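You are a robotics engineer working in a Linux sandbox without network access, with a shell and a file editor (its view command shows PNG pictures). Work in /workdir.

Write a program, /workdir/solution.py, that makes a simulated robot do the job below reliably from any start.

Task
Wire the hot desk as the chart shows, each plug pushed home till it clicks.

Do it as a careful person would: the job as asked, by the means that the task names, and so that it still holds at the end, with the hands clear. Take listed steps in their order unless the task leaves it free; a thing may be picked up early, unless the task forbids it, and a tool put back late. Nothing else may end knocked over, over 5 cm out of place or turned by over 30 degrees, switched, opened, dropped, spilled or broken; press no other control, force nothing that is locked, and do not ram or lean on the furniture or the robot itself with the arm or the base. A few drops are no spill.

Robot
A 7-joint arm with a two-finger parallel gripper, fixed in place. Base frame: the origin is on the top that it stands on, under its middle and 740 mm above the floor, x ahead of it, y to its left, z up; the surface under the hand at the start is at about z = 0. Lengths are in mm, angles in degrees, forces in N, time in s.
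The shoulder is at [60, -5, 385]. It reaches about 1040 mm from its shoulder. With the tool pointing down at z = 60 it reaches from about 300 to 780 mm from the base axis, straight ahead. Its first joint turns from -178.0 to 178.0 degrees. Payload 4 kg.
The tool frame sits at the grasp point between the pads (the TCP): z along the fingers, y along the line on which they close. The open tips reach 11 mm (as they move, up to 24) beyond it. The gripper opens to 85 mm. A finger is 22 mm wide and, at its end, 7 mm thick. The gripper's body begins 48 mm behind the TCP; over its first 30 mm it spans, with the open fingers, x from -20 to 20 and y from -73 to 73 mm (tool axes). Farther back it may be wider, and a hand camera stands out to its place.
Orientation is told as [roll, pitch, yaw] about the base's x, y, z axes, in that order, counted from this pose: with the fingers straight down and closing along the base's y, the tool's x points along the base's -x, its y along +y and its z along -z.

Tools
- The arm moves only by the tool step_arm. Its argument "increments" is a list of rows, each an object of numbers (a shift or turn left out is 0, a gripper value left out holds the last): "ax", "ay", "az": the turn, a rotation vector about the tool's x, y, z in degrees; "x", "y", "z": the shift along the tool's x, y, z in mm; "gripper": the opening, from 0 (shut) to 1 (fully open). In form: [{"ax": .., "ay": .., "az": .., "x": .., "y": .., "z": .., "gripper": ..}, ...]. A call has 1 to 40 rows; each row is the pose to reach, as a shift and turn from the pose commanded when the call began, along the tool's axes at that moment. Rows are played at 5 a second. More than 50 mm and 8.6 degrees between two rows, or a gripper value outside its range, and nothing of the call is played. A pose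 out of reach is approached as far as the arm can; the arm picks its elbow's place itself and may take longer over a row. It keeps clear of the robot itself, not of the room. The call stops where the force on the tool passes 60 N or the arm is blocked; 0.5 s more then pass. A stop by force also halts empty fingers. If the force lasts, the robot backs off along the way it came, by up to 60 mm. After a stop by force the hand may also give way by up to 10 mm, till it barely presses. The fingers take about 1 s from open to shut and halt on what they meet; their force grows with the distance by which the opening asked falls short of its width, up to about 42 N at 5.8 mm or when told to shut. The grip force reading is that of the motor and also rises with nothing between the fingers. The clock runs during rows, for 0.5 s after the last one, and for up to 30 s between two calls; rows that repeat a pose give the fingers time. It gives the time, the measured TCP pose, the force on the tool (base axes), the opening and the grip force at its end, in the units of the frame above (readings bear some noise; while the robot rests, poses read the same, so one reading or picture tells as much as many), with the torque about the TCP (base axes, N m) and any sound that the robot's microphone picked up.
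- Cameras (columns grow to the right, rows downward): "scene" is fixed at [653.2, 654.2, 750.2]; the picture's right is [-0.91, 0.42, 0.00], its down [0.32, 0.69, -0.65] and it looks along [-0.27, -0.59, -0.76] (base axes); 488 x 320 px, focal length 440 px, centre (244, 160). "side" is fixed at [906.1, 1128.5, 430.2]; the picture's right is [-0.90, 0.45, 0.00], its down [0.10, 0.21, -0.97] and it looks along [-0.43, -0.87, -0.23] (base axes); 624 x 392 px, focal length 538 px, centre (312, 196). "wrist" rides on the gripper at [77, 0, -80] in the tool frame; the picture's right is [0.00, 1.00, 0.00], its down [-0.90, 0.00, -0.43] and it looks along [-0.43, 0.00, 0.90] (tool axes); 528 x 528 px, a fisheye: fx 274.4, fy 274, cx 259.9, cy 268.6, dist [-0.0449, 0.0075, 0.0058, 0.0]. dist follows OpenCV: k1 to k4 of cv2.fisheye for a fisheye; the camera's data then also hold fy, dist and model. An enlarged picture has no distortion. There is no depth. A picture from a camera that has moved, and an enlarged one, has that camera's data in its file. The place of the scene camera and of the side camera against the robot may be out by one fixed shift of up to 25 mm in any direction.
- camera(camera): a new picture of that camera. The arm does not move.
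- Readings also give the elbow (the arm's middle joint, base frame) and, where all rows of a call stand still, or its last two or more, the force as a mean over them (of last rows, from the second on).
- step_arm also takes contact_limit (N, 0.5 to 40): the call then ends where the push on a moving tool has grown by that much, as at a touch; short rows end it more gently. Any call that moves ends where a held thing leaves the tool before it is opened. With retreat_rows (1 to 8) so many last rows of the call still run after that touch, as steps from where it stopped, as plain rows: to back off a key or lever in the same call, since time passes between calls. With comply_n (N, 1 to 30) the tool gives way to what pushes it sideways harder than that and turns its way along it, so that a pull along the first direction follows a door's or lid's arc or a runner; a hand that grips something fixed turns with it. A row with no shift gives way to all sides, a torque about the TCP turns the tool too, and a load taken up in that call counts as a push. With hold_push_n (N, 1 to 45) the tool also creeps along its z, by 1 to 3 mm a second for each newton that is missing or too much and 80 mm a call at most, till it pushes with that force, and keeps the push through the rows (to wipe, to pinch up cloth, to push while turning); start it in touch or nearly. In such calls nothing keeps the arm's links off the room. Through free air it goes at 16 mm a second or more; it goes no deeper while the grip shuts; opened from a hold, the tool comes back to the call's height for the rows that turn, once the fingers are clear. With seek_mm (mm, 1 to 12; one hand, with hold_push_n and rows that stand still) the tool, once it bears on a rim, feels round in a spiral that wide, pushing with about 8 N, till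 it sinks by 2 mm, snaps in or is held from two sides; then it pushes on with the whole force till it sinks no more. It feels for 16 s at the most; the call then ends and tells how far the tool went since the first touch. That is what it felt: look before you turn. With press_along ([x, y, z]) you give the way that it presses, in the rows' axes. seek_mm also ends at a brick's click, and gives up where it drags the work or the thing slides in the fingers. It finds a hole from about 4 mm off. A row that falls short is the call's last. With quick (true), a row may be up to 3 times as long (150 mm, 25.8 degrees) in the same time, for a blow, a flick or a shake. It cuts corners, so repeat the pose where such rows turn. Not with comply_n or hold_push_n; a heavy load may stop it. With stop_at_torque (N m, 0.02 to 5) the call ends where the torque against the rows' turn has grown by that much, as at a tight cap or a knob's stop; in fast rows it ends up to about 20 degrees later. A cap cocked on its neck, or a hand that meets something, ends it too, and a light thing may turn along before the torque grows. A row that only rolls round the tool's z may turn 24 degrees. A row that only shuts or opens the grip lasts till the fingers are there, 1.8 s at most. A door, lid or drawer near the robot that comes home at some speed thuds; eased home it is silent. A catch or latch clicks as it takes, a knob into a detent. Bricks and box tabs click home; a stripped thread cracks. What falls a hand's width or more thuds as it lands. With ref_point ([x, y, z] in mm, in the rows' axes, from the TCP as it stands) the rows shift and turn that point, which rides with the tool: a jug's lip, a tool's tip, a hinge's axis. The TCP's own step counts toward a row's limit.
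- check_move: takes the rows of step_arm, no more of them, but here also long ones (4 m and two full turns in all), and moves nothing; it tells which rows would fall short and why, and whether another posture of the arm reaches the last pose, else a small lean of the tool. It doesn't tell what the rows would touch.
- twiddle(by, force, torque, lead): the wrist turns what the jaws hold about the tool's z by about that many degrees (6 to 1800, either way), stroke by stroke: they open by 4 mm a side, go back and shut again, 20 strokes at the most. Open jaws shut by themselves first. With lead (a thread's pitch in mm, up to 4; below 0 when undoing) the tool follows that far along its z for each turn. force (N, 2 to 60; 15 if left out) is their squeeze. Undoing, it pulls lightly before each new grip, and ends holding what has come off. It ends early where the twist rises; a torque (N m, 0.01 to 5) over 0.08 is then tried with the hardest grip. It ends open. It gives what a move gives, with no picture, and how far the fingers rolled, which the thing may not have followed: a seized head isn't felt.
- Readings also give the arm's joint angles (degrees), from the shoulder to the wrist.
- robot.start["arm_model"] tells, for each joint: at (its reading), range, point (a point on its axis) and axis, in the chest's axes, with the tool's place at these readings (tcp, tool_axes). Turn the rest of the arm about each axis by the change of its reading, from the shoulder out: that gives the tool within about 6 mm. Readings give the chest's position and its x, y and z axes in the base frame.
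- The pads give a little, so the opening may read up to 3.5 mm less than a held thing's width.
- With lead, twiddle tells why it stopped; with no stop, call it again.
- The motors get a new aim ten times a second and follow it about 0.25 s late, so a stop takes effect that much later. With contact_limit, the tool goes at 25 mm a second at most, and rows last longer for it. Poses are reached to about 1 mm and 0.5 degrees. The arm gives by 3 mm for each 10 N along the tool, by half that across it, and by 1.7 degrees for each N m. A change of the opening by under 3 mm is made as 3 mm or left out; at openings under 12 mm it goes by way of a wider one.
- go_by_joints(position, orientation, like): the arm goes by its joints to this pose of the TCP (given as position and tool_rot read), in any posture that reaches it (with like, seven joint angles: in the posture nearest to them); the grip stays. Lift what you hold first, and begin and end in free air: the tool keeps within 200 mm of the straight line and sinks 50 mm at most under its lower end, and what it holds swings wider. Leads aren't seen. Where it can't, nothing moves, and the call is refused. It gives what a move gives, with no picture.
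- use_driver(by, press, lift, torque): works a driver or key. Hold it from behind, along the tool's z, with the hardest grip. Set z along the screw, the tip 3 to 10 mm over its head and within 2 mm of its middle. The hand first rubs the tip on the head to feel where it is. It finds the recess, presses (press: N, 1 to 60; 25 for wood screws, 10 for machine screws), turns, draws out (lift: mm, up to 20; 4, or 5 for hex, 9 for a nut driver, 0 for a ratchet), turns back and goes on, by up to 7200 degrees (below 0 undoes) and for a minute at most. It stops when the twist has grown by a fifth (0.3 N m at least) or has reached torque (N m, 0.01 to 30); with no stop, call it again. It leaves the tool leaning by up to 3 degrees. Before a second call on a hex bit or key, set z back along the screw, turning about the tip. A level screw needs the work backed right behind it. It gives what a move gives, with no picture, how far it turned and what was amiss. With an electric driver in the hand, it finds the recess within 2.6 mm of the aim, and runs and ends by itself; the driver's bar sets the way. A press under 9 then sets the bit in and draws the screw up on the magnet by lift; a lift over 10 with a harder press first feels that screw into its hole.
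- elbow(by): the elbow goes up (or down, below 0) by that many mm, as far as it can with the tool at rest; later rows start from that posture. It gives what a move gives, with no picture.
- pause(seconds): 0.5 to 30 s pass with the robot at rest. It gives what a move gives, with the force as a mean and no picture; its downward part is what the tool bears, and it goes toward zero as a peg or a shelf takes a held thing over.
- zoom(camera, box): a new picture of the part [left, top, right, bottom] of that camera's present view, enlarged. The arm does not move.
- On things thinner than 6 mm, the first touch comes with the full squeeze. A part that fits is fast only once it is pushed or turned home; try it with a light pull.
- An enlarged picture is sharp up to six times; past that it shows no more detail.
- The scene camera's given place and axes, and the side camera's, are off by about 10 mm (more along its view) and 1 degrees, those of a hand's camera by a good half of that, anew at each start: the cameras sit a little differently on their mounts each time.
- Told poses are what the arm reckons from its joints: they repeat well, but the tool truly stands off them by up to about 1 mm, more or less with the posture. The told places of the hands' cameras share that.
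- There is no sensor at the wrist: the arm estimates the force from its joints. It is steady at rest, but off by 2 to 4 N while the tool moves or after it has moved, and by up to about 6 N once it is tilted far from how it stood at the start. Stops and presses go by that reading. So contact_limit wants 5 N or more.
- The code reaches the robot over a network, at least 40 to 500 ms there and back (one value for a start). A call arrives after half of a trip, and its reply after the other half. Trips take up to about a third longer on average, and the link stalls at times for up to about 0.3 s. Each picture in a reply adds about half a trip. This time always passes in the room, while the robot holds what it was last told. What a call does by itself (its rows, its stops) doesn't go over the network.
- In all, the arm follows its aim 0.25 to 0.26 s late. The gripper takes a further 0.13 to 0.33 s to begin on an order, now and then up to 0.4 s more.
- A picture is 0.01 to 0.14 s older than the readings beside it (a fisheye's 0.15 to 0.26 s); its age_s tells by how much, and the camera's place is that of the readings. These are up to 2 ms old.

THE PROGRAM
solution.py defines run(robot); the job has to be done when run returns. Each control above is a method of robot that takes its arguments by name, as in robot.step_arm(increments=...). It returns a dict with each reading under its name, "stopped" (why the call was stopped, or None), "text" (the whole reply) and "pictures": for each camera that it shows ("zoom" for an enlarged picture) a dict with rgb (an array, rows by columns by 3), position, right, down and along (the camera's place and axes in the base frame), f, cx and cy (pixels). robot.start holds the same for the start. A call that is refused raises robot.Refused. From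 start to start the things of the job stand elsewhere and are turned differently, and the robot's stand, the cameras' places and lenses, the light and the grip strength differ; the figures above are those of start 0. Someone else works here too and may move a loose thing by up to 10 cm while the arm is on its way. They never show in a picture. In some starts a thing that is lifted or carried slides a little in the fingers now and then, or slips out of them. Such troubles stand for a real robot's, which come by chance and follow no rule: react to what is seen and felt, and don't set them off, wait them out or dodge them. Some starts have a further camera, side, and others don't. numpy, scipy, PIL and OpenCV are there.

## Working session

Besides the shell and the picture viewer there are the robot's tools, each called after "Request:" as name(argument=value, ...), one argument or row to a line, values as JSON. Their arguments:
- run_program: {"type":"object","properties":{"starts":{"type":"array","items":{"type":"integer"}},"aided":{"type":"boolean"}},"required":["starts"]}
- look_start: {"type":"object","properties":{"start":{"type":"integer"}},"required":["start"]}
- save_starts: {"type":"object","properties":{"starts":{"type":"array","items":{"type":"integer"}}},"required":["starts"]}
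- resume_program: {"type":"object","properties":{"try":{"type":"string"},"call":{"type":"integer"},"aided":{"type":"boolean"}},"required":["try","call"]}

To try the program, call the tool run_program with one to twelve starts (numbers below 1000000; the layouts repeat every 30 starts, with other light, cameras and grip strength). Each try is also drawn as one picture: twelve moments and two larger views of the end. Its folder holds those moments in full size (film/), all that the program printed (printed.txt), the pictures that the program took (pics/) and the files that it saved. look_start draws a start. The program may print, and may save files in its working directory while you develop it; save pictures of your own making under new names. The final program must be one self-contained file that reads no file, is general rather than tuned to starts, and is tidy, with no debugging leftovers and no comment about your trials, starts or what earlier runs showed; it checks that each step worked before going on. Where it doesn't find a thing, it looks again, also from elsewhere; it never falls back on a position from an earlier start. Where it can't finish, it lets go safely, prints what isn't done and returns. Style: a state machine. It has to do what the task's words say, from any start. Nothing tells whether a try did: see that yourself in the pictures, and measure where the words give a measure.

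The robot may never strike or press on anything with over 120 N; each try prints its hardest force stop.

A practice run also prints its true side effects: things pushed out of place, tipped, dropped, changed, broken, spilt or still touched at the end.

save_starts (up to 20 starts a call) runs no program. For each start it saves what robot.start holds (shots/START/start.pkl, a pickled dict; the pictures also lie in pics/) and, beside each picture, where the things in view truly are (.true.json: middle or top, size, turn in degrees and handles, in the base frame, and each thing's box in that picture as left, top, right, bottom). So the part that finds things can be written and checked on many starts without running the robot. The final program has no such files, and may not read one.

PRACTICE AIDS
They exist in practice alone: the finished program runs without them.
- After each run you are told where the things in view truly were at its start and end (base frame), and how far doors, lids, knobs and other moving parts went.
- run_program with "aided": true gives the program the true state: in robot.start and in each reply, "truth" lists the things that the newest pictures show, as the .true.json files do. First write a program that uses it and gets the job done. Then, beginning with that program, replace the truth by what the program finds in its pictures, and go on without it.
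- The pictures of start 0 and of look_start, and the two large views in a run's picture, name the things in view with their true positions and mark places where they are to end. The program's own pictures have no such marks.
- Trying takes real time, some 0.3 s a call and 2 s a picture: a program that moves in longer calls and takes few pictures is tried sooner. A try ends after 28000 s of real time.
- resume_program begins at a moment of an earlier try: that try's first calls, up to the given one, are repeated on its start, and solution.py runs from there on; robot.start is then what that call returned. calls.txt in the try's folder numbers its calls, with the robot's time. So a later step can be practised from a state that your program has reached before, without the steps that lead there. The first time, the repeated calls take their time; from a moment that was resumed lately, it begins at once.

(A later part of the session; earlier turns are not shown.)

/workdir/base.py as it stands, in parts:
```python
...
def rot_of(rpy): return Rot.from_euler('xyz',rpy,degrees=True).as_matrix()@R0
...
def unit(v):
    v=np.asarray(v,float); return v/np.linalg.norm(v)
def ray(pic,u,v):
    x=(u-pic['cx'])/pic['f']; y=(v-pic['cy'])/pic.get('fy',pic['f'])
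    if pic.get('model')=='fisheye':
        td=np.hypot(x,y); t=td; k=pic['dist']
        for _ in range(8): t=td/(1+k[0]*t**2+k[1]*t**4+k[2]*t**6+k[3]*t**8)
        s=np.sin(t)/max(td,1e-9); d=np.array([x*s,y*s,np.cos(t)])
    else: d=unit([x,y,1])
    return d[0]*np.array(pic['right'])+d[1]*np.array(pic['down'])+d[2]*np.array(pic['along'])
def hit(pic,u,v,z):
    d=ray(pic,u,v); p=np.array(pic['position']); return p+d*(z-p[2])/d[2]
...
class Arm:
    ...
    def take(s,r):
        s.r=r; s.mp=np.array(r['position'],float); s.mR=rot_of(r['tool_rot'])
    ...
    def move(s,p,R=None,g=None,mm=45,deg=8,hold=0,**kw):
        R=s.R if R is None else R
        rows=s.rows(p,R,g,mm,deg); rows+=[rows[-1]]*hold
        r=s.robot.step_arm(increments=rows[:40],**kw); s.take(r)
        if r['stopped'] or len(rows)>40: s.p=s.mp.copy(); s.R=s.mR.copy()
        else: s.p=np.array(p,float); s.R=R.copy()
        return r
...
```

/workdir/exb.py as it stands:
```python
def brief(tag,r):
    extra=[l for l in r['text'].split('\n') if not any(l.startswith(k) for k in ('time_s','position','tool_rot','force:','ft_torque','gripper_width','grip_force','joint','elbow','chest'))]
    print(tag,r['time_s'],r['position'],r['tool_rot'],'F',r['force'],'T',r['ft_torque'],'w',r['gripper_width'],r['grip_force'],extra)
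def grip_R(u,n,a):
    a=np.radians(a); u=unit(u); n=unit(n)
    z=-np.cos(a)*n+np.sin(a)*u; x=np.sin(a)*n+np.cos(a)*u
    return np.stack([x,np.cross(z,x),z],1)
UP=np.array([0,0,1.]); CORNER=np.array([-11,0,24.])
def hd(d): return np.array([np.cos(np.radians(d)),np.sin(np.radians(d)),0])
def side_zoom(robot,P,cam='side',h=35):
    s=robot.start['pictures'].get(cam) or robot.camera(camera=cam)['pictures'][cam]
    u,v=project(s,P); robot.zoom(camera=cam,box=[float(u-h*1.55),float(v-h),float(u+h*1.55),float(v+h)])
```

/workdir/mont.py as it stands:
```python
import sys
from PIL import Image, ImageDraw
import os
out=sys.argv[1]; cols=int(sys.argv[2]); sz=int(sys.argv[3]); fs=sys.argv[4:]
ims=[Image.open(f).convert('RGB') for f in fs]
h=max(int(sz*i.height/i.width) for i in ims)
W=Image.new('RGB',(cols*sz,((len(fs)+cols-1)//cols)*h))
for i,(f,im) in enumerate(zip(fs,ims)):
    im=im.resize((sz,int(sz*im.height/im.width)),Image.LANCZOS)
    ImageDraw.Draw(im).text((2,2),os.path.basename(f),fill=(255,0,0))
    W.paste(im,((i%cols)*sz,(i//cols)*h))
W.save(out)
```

Request:
resume_program(
  try="runs/005_start0",
  call=23,
)

```text
start 0: the program ran to its end; ended at 85 s after 34 calls; force stops 0; side effects: blue lead a is still touched; blue lead is still touched; picture: runs/009_start0/film.png
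truly, at the start (base frame, mm): blue lead middle [346.0, 177.0, 4.0]; blue plug middle [464.0, 339.0, 7.0], turned -42.0 degrees; blue plug middle [229.0, 15.0, 7.0], turned 138.0 degrees; white lead middle [369.0, 186.0, 2.0]; white plug middle [540.0, 286.0, 5.0], turned -54.0 degrees; white plug middle [202.0, 82.0, 5.0], turned 132.0 degrees; yellow lead middle [311.0, -13.0, 3.0]; yellow plug middle [416.0, 160.0, 7.0], turned -31.0 degrees; yellow plug middle [207.0, -187.0, 7.0], turned 149.0 degrees; black lead middle [469.0, 100.0, 3.0]; black plug middle [598.0, 254.0, 6.0], turned -40.0 degrees; black plug middle [340.0, -54.0, 6.0], turned 140.0 degrees; wiring chart middle [678.0, -80.0, 140.0], turned -137.0 degrees; thumb nut middle [728.0, 424.0, 7.0], turned 45.0 degrees; corner brush middle [677.0, 476.0, 11.0], turned 45.0 degrees
truly, at the end (base frame, mm): blue lead middle [565.0, 87.0, 73.0]; blue plug middle [624.0, 151.0, 71.0], turned 45.0 degrees; blue plug middle [390.0, 58.0, 9.0], turned 98.0 degrees; white lead middle [369.0, 186.0, 2.0]; white plug middle [540.0, 286.0, 5.0], turned -54.0 degrees; white plug middle [202.0, 82.0, 5.0], turned 132.0 degrees; yellow lead middle [317.0, -16.0, 3.0]; yellow plug middle [417.0, 161.0, 7.0], turned -24.0 degrees; yellow plug middle [207.0, -187.0, 7.0], turned 149.0 degrees; black lead middle [469.0, 100.0, 3.0]; black plug middle [598.0, 254.0, 6.0], turned -40.0 degrees; black plug middle [340.0, -54.0, 6.0], turned 140.0 degrees; wiring chart middle [678.0, -80.0, 140.0], turned -137.0 degrees; thumb nut middle [728.0, 424.0, 7.0], turned 45.0 degrees; axle plate middle [817.0, 392.0, 14.0], turned -45.0 degrees; plate rest middle [849.0, 360.0, 5.0], turned -135.0 degrees
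in tip [-0.8 -1.  -5.3] F [-3.7, -0.9, 6.7] w 15.2 42.0 None []
in tip [-0.9 -1.1 -5.3] F [-1.5, -0.4, 2.3] w 15.2 42.0 None []
open tip [-0.8 -1.  -5.4] F [0.5, 1.0, -1.0] w 35.6 0.0 None []
turn tip [ 0.8 -0.6 -4.6] F [-1.1, 0.6, 0.1] w 35.6 0.1 None []
turn tip [ 0.4 -0.1 -5.2] F [0.1, -1.4, 1.9] w 35.6 0.5 None []
grip tip [ 0.8 -0.8 -4.8] F [0.5, -0.7, 1.6] w 12.7 42.3 None []
lift tip [ 0.5 -0.6  9.9] F [2.7, -1.5, -0.1] w 12.7 42.0 None []
in tip [ 0.7 -0.3 -0.6] F [0.8, 1.1, -0.1] w 12.7 42.0 None []
in tip [ 0.8 -0.8 -3. ] F [-1.6, -0.2, 5.9] w 12.7 41.8 None []
in tip [ 0.5 -0.8 -4.7] F [-4.6, -1.9, 12.4] w 12.7 41.8 None []
in tip [ 0.5 -1.  -4.9] F [-7.2, -3.0, 19.7] w 12.7 41.8 None []
in tip [ 0.5 -1.1 -5.2] F [-8.8, -4.1, 26.0] w 13.3 42.3 None []
pull tip [ 0.7 -1.2 -5.3] F [-6.4, -3.2, 19.4] w 13.3 41.4 None []
pull tip [ 0.7 -1.1 -5.4] F [-4.0, -2.5, 12.7] w 12.7 42.3 None []
pull tip [ 0.7 -1.2 -5.4] F [-1.6, -1.7, 5.8] w 12.7 42.2 None []
pull tip [ 0.7 -1.2 -5.4] F [2.2, -0.8, -2.4] w 12.7 42.2 None []
pull tip [ 0.7 -1.1 -5.2] F [4.9, 0.0, -9.4] w 12.7 41.8 None []
pull tip [ 0.7 -1.  -4.9] F [7.5, 1.2, -15.3] w 12.7 42.1 None []
pull tip [-0.1 -0.5  8.4] F [-1.3, 0.4, 0.7] w 12.7 41.8 None []
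pull tip [-0.   0.  11.4] F [0.9, 0.1, 1.5] w 12.7 41.7 None []
pull tip [-0.2  0.1 15.7] F [-0.9, 0.2, -0.4] w 12.7 41.3 None []
```

```bash
cd /workdir; python3 mont.py v/a.png 3 500 $(ls runs/009_start0/pics/*zoom*.png)
```

```text
(no output)
```

View /workdir/v/a.png

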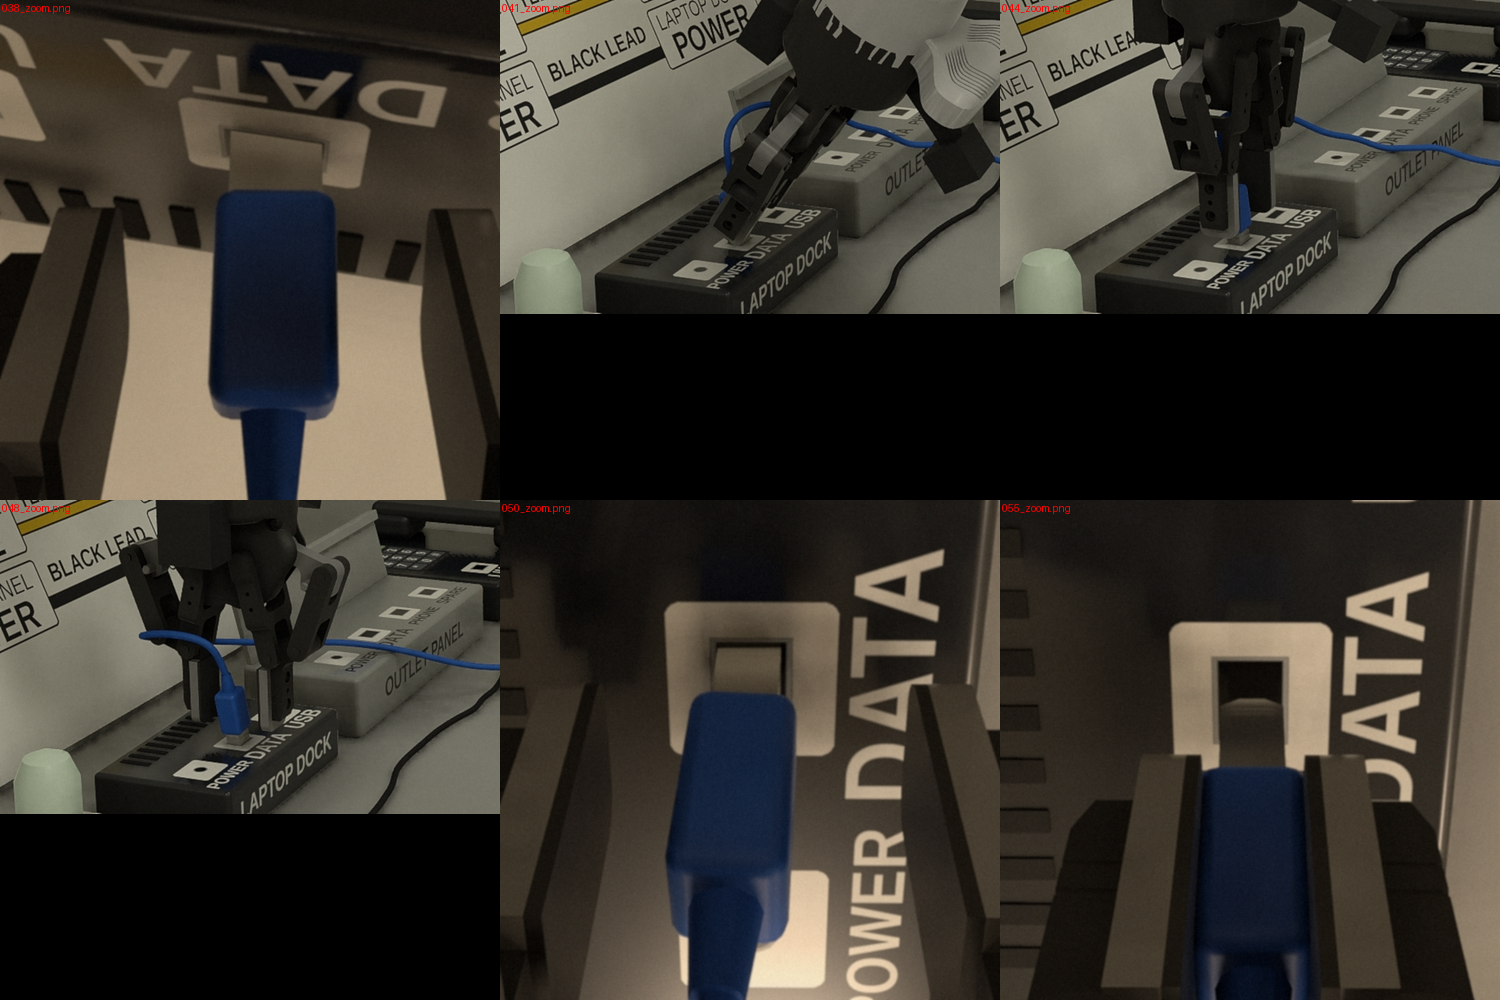

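```bash
cd /workdir; cat > ex8.py <<'EOF'
def run(robot):
    a=Arm(robot)
    S=np.array([621.8,148.9,32.3]); f=hd(135); r_=hd(45)
    R2=grip_R(-UP,f,55); tip=np.array([9.44,0,44.48])
    def rep(name,r):
        a.take(r)
        t=a.mp+a.mR@tip-S
        extra=[l for l in r['text'].split('\n') if not any(l.startswith(k) for k in ('time_s','position','tool_rot','force:','mean','ft_torque','gripper_width','grip_force','joint','elbow','chest'))]
        print(name,r['time_s'],'tip',np.round([t@r_,t@f,t[2]],1),r['tool_rot'],'F',r['force'],'w',r['gripper_width'],r['stopped'],extra)
    R=R2
    down=[float(v) for v in R.T@-UP]
    for off,F in (((3,1),6),((-2.5,-3),6),((2.5,-2),22)):
        T=S+off[0]*r_+off[1]*f
        a.p=a.mp;a.R=a.mR
        a.move(a.p+[0,0,14],R,mm=4,hold=1)
        a.p=a.mp;a.R=a.mR
        rep('over',a.move(T+[0,0,1.5]-R@tip,R,mm=15,hold=1))
        r=robot.step_arm(increments=[dict(x=0)]*10,hold_push_n=F,seek_mm=5,press_along=down); rep('seek',r)
    print(r.keys())
    rep('rest',robot.pause(seconds=1))
    a.p=a.mp;a.R=a.mR
    for d in range(12): rep('pull',a.move(a.p+[0,0,2.5],mm=2,hold=1))
    print(robot.check_move(increments=[dict(z=-100),dict(z=-100,az=90),dict(z=-100,az=-90),dict(z=-100,x=900)]))
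    print(robot.go_by_joints(position=[450,200,300],orientation=[0,0,0],like=[20,30,0,90,170,-60,0])['text'])
EOF
cat base.py exb.py ex8.py > solution.py
```

```text
(no output)
```

Request:
resume_program(
  try="runs/005_start0",
  call=23,
)

```text
start 0: the program crashed; ended at 83 s after 24 calls; force stops 0; side effects: blue lead a is still touched; picture: runs/010_start0/film.png
truly, at the start (base frame, mm): blue lead middle [346.0, 177.0, 4.0]; blue plug middle [464.0, 339.0, 7.0], turned -42.0 degrees; blue plug middle [229.0, 15.0, 7.0], turned 138.0 degrees; white lead middle [369.0, 186.0, 2.0]; white plug middle [540.0, 286.0, 5.0], turned -54.0 degrees; white plug middle [202.0, 82.0, 5.0], turned 132.0 degrees; yellow lead middle [311.0, -13.0, 3.0]; yellow plug middle [416.0, 160.0, 7.0], turned -31.0 degrees; yellow plug middle [207.0, -187.0, 7.0], turned 149.0 degrees; black lead middle [469.0, 100.0, 3.0]; black plug middle [598.0, 254.0, 6.0], turned -40.0 degrees; black plug middle [340.0, -54.0, 6.0], turned 140.0 degrees; wiring chart middle [678.0, -80.0, 140.0], turned -137.0 degrees; thumb nut middle [728.0, 424.0, 7.0], turned 45.0 degrees; corner brush middle [677.0, 476.0, 11.0], turned 45.0 degrees
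truly, at the end (base frame, mm): blue lead middle [489.0, 89.0, 66.0]; blue plug middle [621.0, 149.0, 73.0], turned 45.0 degrees; blue plug middle [304.0, 63.0, 8.0], turned 66.0 degrees; white lead middle [369.0, 186.0, 2.0]; white plug middle [540.0, 286.0, 5.0], turned -54.0 degrees; white plug middle [202.0, 82.0, 5.0], turned 132.0 degrees; yellow lead middle [311.0, -13.0, 3.0]; yellow plug middle [416.0, 160.0, 7.0], turned -31.0 degrees; black lead middle [469.0, 100.0, 3.0]; black plug middle [598.0, 254.0, 6.0], turned -40.0 degrees; black plug middle [340.0, -54.0, 6.0], turned 140.0 degrees; wiring chart middle [678.0, -80.0, 140.0], turned -137.0 degrees; thumb nut middle [728.0, 424.0, 7.0], turned 45.0 degrees; axle plate middle [817.0, 392.0, 14.0], turned -45.0 degrees; plate rest middle [849.0, 360.0, 5.0], turned -135.0 degrees; axle plate middle [880.0, 329.0, 14.0], turned -45.0 degrees
 'mean force', 'ft_torque', 'gripper_width', 'grip_force', 'joint angles', 'elbow', "joints allow a turn about the tool's z of", 'the tool went since the first touch', 'chest position', 'chest axes', 'heard', 'stopped in row 10', 'pictures'])
rest 65.6 tip [ -0.3  -1.  -12.9] [-0.4, -37.4, -45.0] F [0.1, 1.1, -1.1] w 14.9 None []
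pull 67.0 tip [ -0.3  -1.1 -12.8] [-0.4, -37.3, -45.0] F [1.4, 1.7, -7.0] w 14.9 None []
pull 68.4 tip [ -0.5  -1.2 -11.3] [-0.4, -37.1, -45.0] F [0.9, 1.6, -9.9] w 14.9 None []
pull 69.8 tip [-0.2 -1.1 -4.8] [-0.4, -37.3, -45.1] F [-2.7, 1.4, -3.5] w 14.9 None []
pull 71.2 tip [ 0.4 -1.  -1.7] [-0.4, -37.4, -45.1] F [-2.4, 2.2, -2.6] w 14.9 None ['heard: pop']
pull 72.6 tip [ 0.3 -0.9 -1.1] [-0.4, -37.5, -45.0] F [1.9, 0.3, -3.6] w 14.9 None []
pull 74.0 tip [ 0.1 -0.9  1.1] [-0.4, -37.5, -45.0] F [2.6, 0.3, -3.0] w 14.9 None []
pull 75.4 tip [ 0.  -0.8  4.1] [-0.4, -37.5, -45.0] F [1.5, 0.1, -3.6] w 14.9 None []
pull 76.8 tip [ 0.5 -1.   6.3] [-0.4, -37.5, -45.0] F [-0.1, 0.4, -2.4] w 14.9 None []
pull 78.3 tip [-0.  -0.9  8.8] [-0.4, -37.5, -45.0] F [0.5, -0.5, -2.5] w 14.9 None []
pull 79.7 tip [ 0.  -1.  11.4] [-0.4, -37.5, -45.0] F [-0.8, 0.5, -1.6] w 14.9 None []
pull 81.1 tip [-0.2 -0.7 13.7] [-0.4, -37.5, -45.0] F [0.9, 1.0, -2.7] w 14.9 None []
pull 82.5 tip [-0.4 -0.8 16.3] [-0.4, -37.5, -45.0] F [-0.5, 0.7, -2.7] w 14.9 None []
{'stopped': None, 'text': 'would fall short: row 4 (row 4: joint 4 at its end (1 is at the shoulder); short by 326.0 mm and 33.0 degrees; no clear posture reaches the last pose from here)', 'would fall short': 'row 4 (row 4: joint 4 at its end (1 is at the shoulder); short by 326.0 mm and 33.0 degrees; no clear posture reaches the last pose from here)', 'pictures': {}}
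Traceback (most recent call last):
  File "solution.py", line 93, in run
    print(robot.go_by_joints(position=[450,200,300],orientation=[0,0,0],like=[20,30,0,90,170,-60,0])['text'])
          ~~~~~~~~~~~~~~~~~~^^^^^^^^^^^^^^^^^^^^^^^^^^^^^^^^^^^^^^^^^^^^^^^^^^^^^^^^^^^^^^^^^^^^^^^^
Refused: it found no way there; nothing moved
```

```bash
cd /workdir; head -7 runs/010_start0/printed.txt | cut -c1-700
```

```text
over 43.6 tip [2.4 1.3 1.4] [0.2, -35.2, -45.1] F [-1.0, 0.9, -1.9] w 15.2 None []
seek 48.6 tip [-0.3 -0.8 -6.8] [-0.1, -36.4, -44.7] F [1.6, -0.6, -0.6] w 15.2 stopped in row 10: it sank and bears again, or is held from two sides; the commanded pose is now the measured one ['the tool went since the first touch: [-1.4, -3.2, -7.0]', 'stopped in row 10: it sank and bears again, or is held from two sides; the commanded pose is now the measured one']
over 51.5 tip [-2.1 -2.7  1.7] [0.5, -35.2, -45.2] F [1.4, 0.5, -2.6] w 15.2 None []
seek 55.2 tip [-0.1 -1.  -7. ] [0.2, -35.2, -45.0] F [2.2, 0.1, -1.7] w 15.2 stopped in row 10: it sank and bears again, or is held from two sides; the commanded pose is now the measured one ['the tool went since the first touch: [-0.5, 2.2, -5.7]', 'stopped in row 10: it sank and bears again, or is held from two sides; the commanded pose is now the measured one']
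over 58.2 tip [ 2.1 -1.3  0.9] [-0.2, -34.6, -44.9] F [-0.9, -0.3, -1.0] w 15.2 None []
seek 63.8 tip [ -0.3  -1.  -12.9] [-0.4, -37.4, -44.9] F [-0.3, 1.1, -1.3] w 14.9 stopped in row 10: it sank and bears again, or is held from two sides; the commanded pose is now the measured one ['the tool went since the first touch: [-3.3, -0.4, -13.6]', 'heard: snap', 'stopped in row 10: it sank and bears again, or is held from two sides; the commanded pose is now the measured one']
dict_keys(['stopped', 'text', 'time_s', 'position', 'tool_rot', 'force', 'mean force', 'ft_torque', 'gripper_width', 'grip_force', 'joint angles', 'elbow', "joints allow a turn about the tool's z of", 'the tool went since the first touch', 'chest position', 'chest axes', 'heard', 'stopped in row 10', 'pictures'])
```

```bash
cd /workdir; cat > an4.py <<'EOF'
from base import *
exec(open('exb.py').read())
np.set_printoptions(precision=1,suppress=True,linewidth=170)
for n in (0,1,10):
    m=pickle.load(open(f'shots/{n}/start.pkl','rb'))['arm_model']
    P=np.array(m['point']); A=np.array(m['axis']); tcp=np.array(m['tcp']); T=np.array(m['tool_axes']).T
    for i in range(7):
        Q=Rot.from_rotvec(-np.radians(m['at'][i])*unit(A[i])).as_matrix()
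        P[i+1:]=(P[i+1:]-P[i])@Q.T+P[i]; A[i+1:]=A[i+1:]@Q.T; tcp=Q@(tcp-P[i])+P[i]; T=Q@T
    print(np.c_[P,A],tcp,T,sep='\n') if n==0 else print(P[[1,3,5]].ravel(),tcp)
# room: chart, lid, dome, handset from the multi-view pictures
import json
cal,S=pickle.load(open('cal0.pkl','rb'))
O=S['light'].copy(); O[2]=0; r=hd(225); f=hd(135)
def tri(obs):
    Am=np.zeros((3,3)); b=np.zeros(3)
    for nme,u,v in obs:
        z=json.load(open(f'runs/004_start0/pics/{nme}.json')); d=ray(z,u*528/300,v*528/300); M=np.eye(3)-np.outer(d,d); Am+=M; b+=M@z['position']
    X=np.linalg.solve(Am,b)-O; return np.array([X@r,X@f,X[2]])
print('lid top far',tri([('008_zoom',15,240),('024_zoom',37,42),('018_zoom',32,236)]))
print('lid hinge',tri([('008_zoom',25,198),('018_zoom',40,184)]))
print('dome top',tri([('029_zoom',78,166),('034_zoom',251,172)]))
print('handset front outer',tri([('009_zoom',80,108),('025_zoom',194,27),('041_zoom',122,207)]))
print('handset front inner',tri([('009_zoom',120,108),('025_zoom',190,97),('041_zoom',122,175)]))
print('panel front far',tri([('008_zoom',26,109),('018_zoom',29,122),('024_zoom',194,25)]))
print('panel front near',tri([('008_zoom',286,109),('018_zoom',278,122)]))
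print('dock front far',tri([('004_zoom',42,99),('014_zoom',42,112),('030_zoom',199,58)]))
print('dock back far',tri([('004_zoom',42,260),('014_zoom',59,226),('030_zoom',45,58)]))
print('phone front near',tri([('009_zoom',226,104),('025_zoom',193,232)]))
print('phone back near',tri([('009_zoom',230,245),('025_zoom',35,232)]))
print('light front near',tri([('003_zoom',157,113),('034_zoom',117,128)]))
print('light front far',tri([('003_zoom',82,113),('034_zoom',117,210)]))
for n,(u,v) in ((3,(190,405-320)),(6,(230,800-640)),(14,(1045-976,352-320)),(14,(1300-976,338-320)),(14,(1448-976,638-320))):
    s=pickle.load(open(f'shots/{n}/start.pkl','rb'))['pictures']['scene']; b=pickle.load(open('rows.pkl','rb'))[n]
    X=hit(s,u,v,0)-[b[1],b[2],0]; rr=hd(b[3]); print('desk corner',n,X@rr,X@np.cross(rr,UP))
EOF
python3 an4.py
```

```text
[[  60.     0.  -128.3    0.     0.     1. ]
 [  60.    -5.4   -0.    -0.     1.     0. ]
 [  59.9  -11.8  210.4    0.     0.    -1. ]
 [  60.    -5.4  420.8   -0.     1.     0. ]
 [  59.9    1.   629.2   -0.     0.    -1. ]
 [  60.     1.1  735.2   -0.     1.     0. ]
 [  60.     1.4  902.6   -0.    -0.    -1. ]]
[  60.1    1.4 1044.7]
[[-1.  0.  0.]
 [-0. -1.  0.]
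 [ 0.  0.  1.]]
[ 60.   -5.4   0.   60.   -5.4 420.8  60.    1.2 735.2] [  60.     1.3 1044.7]
[ 60.   -5.4   0.   60.   -5.4 420.8  59.9   1.2 735.1] [  59.9    1.2 1044.6]
lid top far [428.7 -58.4  89.9]
lid hinge [428.1 -44.4  44.5]
dome top [  2.6 -44.7  63.7]
handset front outer [584.5  22.7  63.3]
handset front inner [556.4  22.8  47.6]
panel front far [429.6  27.5  46.2]
panel front near [228.   26.2  46.5]
dock front far [186.2  29.   33.3]
dock back far [186.1 -52.6  34.6]
phone front near [463.1  29.2  25.8]
phone back near [ 463.3 -128.2    8. ]
light front near [-20.6  27.5  30.1]
light front far [25.8 28.8 19.2]
desk corner 3 928.2469637704245 -283.8321684878895
desk corner 6 511.6416932880551 -222.09183202546205
desk corner 14 933.584373330556 -378.7573604322224
desk corner 14 924.6655107572979 494.37036021581787
desk corner 14 -108.75809284374469 539.235171855435
```

```bash
cd /workdir; cat > kin.py <<'EOF'
SHOULDER=np.array([60,0,385.]); UPPER,FORE,HAND=420.8,314.4,309.5
LIM=np.array([[-175,175],[-126,126],[-175,175],[2,145],[-175,175],[-117,117],[-175,175.]])
SW=np.radians(np.arange(-100,101,5.))
def Rz(a):
    c,s=np.cos(a),np.sin(a); o=np.zeros_like(a); return np.stack([c,-s,o,s,c,o,o,o,o+1],-1).reshape(a.shape+(3,3))
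def Ry(a):
    c,s=np.cos(a),np.sin(a); o=np.zeros_like(a); return np.stack([c,o,s,o,o+1,o,-s,o,c],-1).reshape(a.shape+(3,3))
def wrap(a): return (a+180)%360-180
def postures(p,R):
    w=p-HAND*R[:,2]-SHOULDER; d=np.linalg.norm(w)
    if not 120<d<UPPER+FORE: return None
    e=w/d; up=unit(UP-e*e[2]); side=np.cross(up,e)
    c=(UPPER**2+d*d-FORE**2)/(2*d); h=np.sqrt(UPPER**2-c*c)
    E=c*e+h*(np.cos(SW)[:,None]*up+np.sin(SW)[:,None]*side)
    q1=np.arctan2(E[:,1],E[:,0]); q2=np.arccos(E[:,2]/UPPER); M=Rz(q1)@Ry(q2)
    f=np.einsum('nji,nj->ni',M,(w-E)/FORE)
    q3=-np.arctan2(f[:,1],f[:,0]); q4=np.arccos(f[:,2]); M=M@Rz(-q3)@Ry(q4)
    W=M.transpose(0,2,1)@R@np.diag([-1.,-1,1])
    q5=-np.arctan2(W[:,1,2],W[:,0,2]); q6=np.arccos(np.clip(W[:,2,2],-1,1)); q7=-np.arctan2(W[:,2,1],-W[:,2,0])
    q=np.degrees(np.stack([q1,q2,q3,q4,q5,q6,q7],1))
    q2_=wrap(q*[1,1,1,1,1,-1,1]+[0,0,0,0,180,0,180])
    return q,q2_,E+SHOULDER
EOF
cat > an5.py <<'EOF'
from base import *
exec(open('exb.py').read()); exec(open('kin.py').read())
np.set_printoptions(precision=0,suppress=True,linewidth=170)
q,_,E=postures(np.array([506.4,197.3,313]),rot_of([0,0,-.1])); i=np.abs(E-[296.9,-9,732.8]).sum(1).argmin(); print(q[i],np.degrees(SW[i]))
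def show(n,P,R,tip):
    o=postures(np.array(P,float)-R@tip,R)
    if o is None: print(n,'out'); return
    q=o[0][8:33:4]; print(n,'q4 %.0f'%q[0,3],'q5',q[:,4],'q6',q[:,5],'q7',q[:,6])
tip=np.array([9.44,0,44.48])
print('swivel',np.degrees(SW[8:33:4]))
for P,u in (((300,300,7),180),((400,100,7),180),((226,250,7),158),((450,46,7),200),((900,260,7),0),((600,106,7),-30)): show(f'B pick {P}',P,grip_R(hd(u),UP,55),tip)
for x,z in ((288,24),(363,32),(453,32),(538,40),(638,40)): show(f'B ins {x}',(x,385,z-13),grip_R(-UP,hd(270),55),tip)
for x,z in ((408,32),(790,30)): show(f'B thick {x}',(x,385,z-13),grip_R(-UP,hd(180),55),tip)
for P,u in (((229,15,7),228),((143,7,7),222),((207,-187,7),239),((340,-54,7),230),((171,151,7),209),((371,118,7),221),((464,339,7),48),((707,320,7),30)): show(f'A pick {P}',P,grip_R(hd(u),UP,55),tip)
for P in ((707,234,24),(622,149,32),(530,57,40),(459,-14,40),(457,-21,40),(422,-56,40)): show(f'A ins {P}',np.array(P)-[0,0,13],grip_R(-UP,hd(135),55),tip)
for P in ((622,149,32),(352,-121,30),(282,-202,30)):
  for h in (135,-45,45,225): show(f'A top {P} {h}',np.array(P)-[0,0,13],grip_R(-UP,hd(h),90),tip)
EOF
python3 an5.py
```

```text
[ -2.  34. -43.  86.  24.  69. 136.] -25.0
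swivel [-60. -40. -20.   0.  20.  40.  60.]
B pick (300, 300, 7) q4 60 q5 [ 27.  10.  -7. -24. -40. -55. -69.] q6 [ 91.  88.  87.  90.  96. 104. 114.] q7 [ 129.  140.  151.  162.  172.  180. -175.]
B pick (400, 100, 7) q4 50 q5 [ 40.  24.   8.  -7. -23. -39. -54.] q6 [108. 103. 100. 100. 103. 107. 114.] q7 [ 146.  154.  164.  174. -177. -169. -161.]
B pick (226, 250, 7) q4 96 q5 [ 28.   6. -16. -36. -51. -63. -73.] q6 [ 60.  55.  56.  64.  75.  89. 105.] q7 [ 115.  134.  155.  172. -175. -166. -159.]
B pick (450, 46, 7) q4 32 q5 [ 57.  40.  23.   7. -10. -26. -43.] q6 [121. 116. 113. 111. 112. 113. 117.] q7 [ 170.  174. -180. -173. -166. -160. -154.]
B pick (900, 260, 7) q4 63 q5 [ 143.  135.  129.  125.  128.  157. -140.] q6 [52. 44. 35. 26. 16.  8. 10.] q7 [-104. -117. -129. -143. -163.  151.   71.]
B pick (600, 106, 7) q4 112 q5 [130. 121. 115. 110. 109. 112. 162.] q6 [105.  90.  73.  56.  39.  21.   7.] q7 [-157. -167. -176.  176.  168.  155.   97.]
B ins 288 q4 133 q5 [ 143.  167. -160. -139. -129. -125. -124.] q6 [39. 30. 32. 42. 57. 73. 89.] q7 [111.  79.  40.  12.  -7. -20. -31.]
B ins 363 q4 123 q5 [ 122.  156. -140. -119. -114. -114. -117.] q6 [28. 15. 18. 34. 51. 69. 86.] q7 [136.  96.  24.  -4. -17. -26. -34.]
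B ins 453 q4 108 q5 [  89.   65.  -80.  -92.  -98. -105. -112.] q6 [24.  6. 13. 31. 49. 67. 84.] q7 [ 176. -169.  -31.  -28.  -31.  -35.  -41.]
B ins 538 q4 92 q5 [  59.   18.  -39.  -69.  -84.  -96. -107.] q6 [29. 18. 22. 35. 51. 67. 83.] q7 [-151. -119.  -72.  -51.  -46.  -46.  -49.]
B ins 638 q4 68 q5 [  40.    9.  -23.  -51.  -71.  -88. -103.] q6 [41. 35. 37. 45. 56. 68. 81.] q7 [-127. -108.  -86.  -71.  -63.  -60.  -62.]
B thick 408 q4 112 q5 [110. 104.  99.  94.  86. -73. -91.] q6 [87. 69. 51. 32. 14.  5. 24.] q7 [  34.   29.   25.   22.   22.  174. -176.]
B thick 790 q4 52 q5 [103.  87.  67.  41.   7. -29. -58.] q6 [58. 48. 39. 31. 27. 29. 36.] q7 [100.  99. 102. 113. 132. 153. 166.]
A pick (229, 15, 7) q4 102 q5 [ 56.  46.  32.  14.  -5. -24. -40.] q6 [93. 79. 68. 61. 60. 64. 74.] q7 [ 139.  150.  164. -178. -158. -139. -123.]
A pick (143, 7, 7) q4 114 q5 [ 56.  45.  30.   9. -15. -34. -48.] q6 [81. 66. 55. 49. 50. 58. 70.] q7 [ 127.  139.  156.  179. -156. -135. -119.]
A pick (207, -187, 7) q4 124 q5 [ 81.  76.  70.  59.  37.  -7. -45.] q6 [99. 80. 62. 44. 29. 24. 33.] q7 [ 141.  144.  150.  161. -177. -134.  -96.]
A pick (340, -54, 7) q4 88 q5 [ 66.  55.  41.  26.   7. -12. -30.] q6 [105.  91.  80.  71.  66.  67.  73.] q7 [ 157.  165.  176. -171. -154. -137. -122.]
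A pick (171, 151, 7) q4 94 q5 [ 41.  27.  10.  -8. -25. -40. -52.] q6 [82. 73. 68. 68. 73. 82. 93.] q7 [ 129.  143.  160.  178. -165. -151. -140.]
A pick (371, 118, 7) q4 58 q5 [ 54.  39.  24.   9.  -7. -23. -38.] q6 [111. 103.  98.  94.  94.  97. 103.] q7 [ 159.  167.  176. -173. -162. -151. -142.]
A pick (464, 339, 7) q4 135 q5 [-172. -168. -166. -165. -167. -169. -174.] q6 [ 74.  78.  83.  88.  92.  97. 100.] q7 [-111. -131. -151. -170.  171.  151.  131.]
A pick (707, 320, 7) q4 103 q5 [ 170.  175. -179. -173. -169. -166. -165.] q6 [52. 49. 49. 50. 53. 57. 61.] q7 [-112. -134. -158.  179.  157.  136.  116.]
A ins (707, 234, 24) q4 61 q5 [101.  84.  67.  46.  21.  -7. -34.] q6 [84. 73. 61. 52. 45. 44. 48.] q7 [ 58.  57.  60.  68.  81.  97. 112.]
A ins (622, 149, 32) q4 92 q5 [103.  92.  80.  63.  35. -12. -51.] q6 [87. 71. 55. 39. 27. 23. 32.] q7 [ 40.  38.  39.  46.  66. 104. 134.]
A ins (530, 57, 40) q4 118 q5 [107. 101.  97.  93.  86. -71. -90.] q6 [90. 72. 53. 34. 15.  5. 24.] q7 [ 25.  20.  17.  15.  15. 166. 179.]
A ins (459, -14, 40) q4 135 q5 [ 111.  111.  114.  121.  142. -167. -129.] q6 [94. 75. 57. 39. 24. 19. 30.] q7 [  14.    6.   -2.  -14.  -40.  -95. -137.]
A ins (457, -21, 40) q4 136 q5 [ 112.  112.  115.  123.  144. -168. -132.] q6 [94. 76. 57. 40. 25. 20. 31.] q7 [  14.    6.   -2.  -15.  -41.  -94. -134.]
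A ins (422, -56, 40) q4 144 q5 [ 116.  118.  124.  135.  156. -172. -145.] q6 [98. 80. 63. 47. 36. 33. 40.] q7 [   9.   -0.  -11.  -26.  -51.  -86. -118.]
A top (622, 149, 32) 135 q4 75 q5 [ 68.  50.  27.   0. -27. -50. -68.] q6 [69. 57. 48. 45. 48. 57. 69.] q7 [ 81.  89. 102. 121. 140. 153. 161.]
A top (622, 149, 32) -45 q4 78 q5 [ 69.  51.  28.  -0. -28. -51. -69.] q6 [68. 56. 47. 43. 47. 56. 68.] q7 [-102.  -94.  -80.  -61.  -41.  -27.  -19.]
A top (622, 149, 32) 45 q4 78 q5 [ 69.  51.  28.   0. -28. -51. -69.] q6 [68. 56. 46. 43. 46. 56. 68.] q7 [-12.  -3.  11.  31.  50.  65.  73.]
A top (622, 149, 32) 225 q4 74 q5 [ 68.  50.  27.  -0. -27. -50. -68.] q6 [69. 57. 49. 45. 49. 57. 69.] q7 [ 170.  178. -169. -150. -132. -119. -111.]
A top (352, -121, 30) 135 q4 130 q5 [ 88.  85.  76.   0. -76. -85. -88.] q6 [60. 40. 21.  5. 21. 40. 60.] q7 [  76.   77.   84.  158. -127. -121. -119.]
A top (352, -121, 30) -45 q4 133 q5 [ 90.  88.  84.  -0. -84. -88. -90.] q6 [60. 40. 20.  2. 20. 40. 60.] q7 [-109. -109. -106.  -23.   60.   62.   63.]
A top (352, -121, 30) 45 q4 132 q5 [ 90.  87.  82.  -0. -82. -87. -90.] q6 [60. 40. 20.  3. 20. 40. 60.] q7 [-16. -15. -11.  69. 149. 153. 154.]
A top (352, -121, 30) 225 q4 131 q5 [ 89.  86.  78.  -0. -78. -86. -89.] q6 [60. 40. 20.  4. 20. 40. 60.] q7 [ 162.  164.  169. -114.  -37.  -32.  -31.]
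A top (282, -202, 30) 135 q4 133 q5 [ 90.  88.  83.  -0. -83. -88. -90.] q6 [60. 40. 20.  3. 20. 40. 60.] q7 [  92.   92.   96.  177. -101.  -98.  -97.]
A top (282, -202, 30) -45 q4 136 q5 [ 92.  92.  92. 180. -92. -92. -92.] q6 [60. 40. 20.  1. 20. 40. 60.] q7 [-92. -93. -94. 177.  89.  87.  86.]
A top (282, -202, 30) 45 q4 135 q5 [ 91.  90.  88.   0. -88. -90. -91.] q6 [60. 40. 20.  1. 20. 40. 60.] q7 [  2.   2.   2.  89. 176. 177. 176.]
A top (282, -202, 30) 225 q4 134 q5 [ 91.  90.  87.   0. -87. -90. -91.] q6 [60. 40. 20.  1. 20. 40. 60.] q7 [178. 178. 179. -94.  -8.  -7.  -7.]
```

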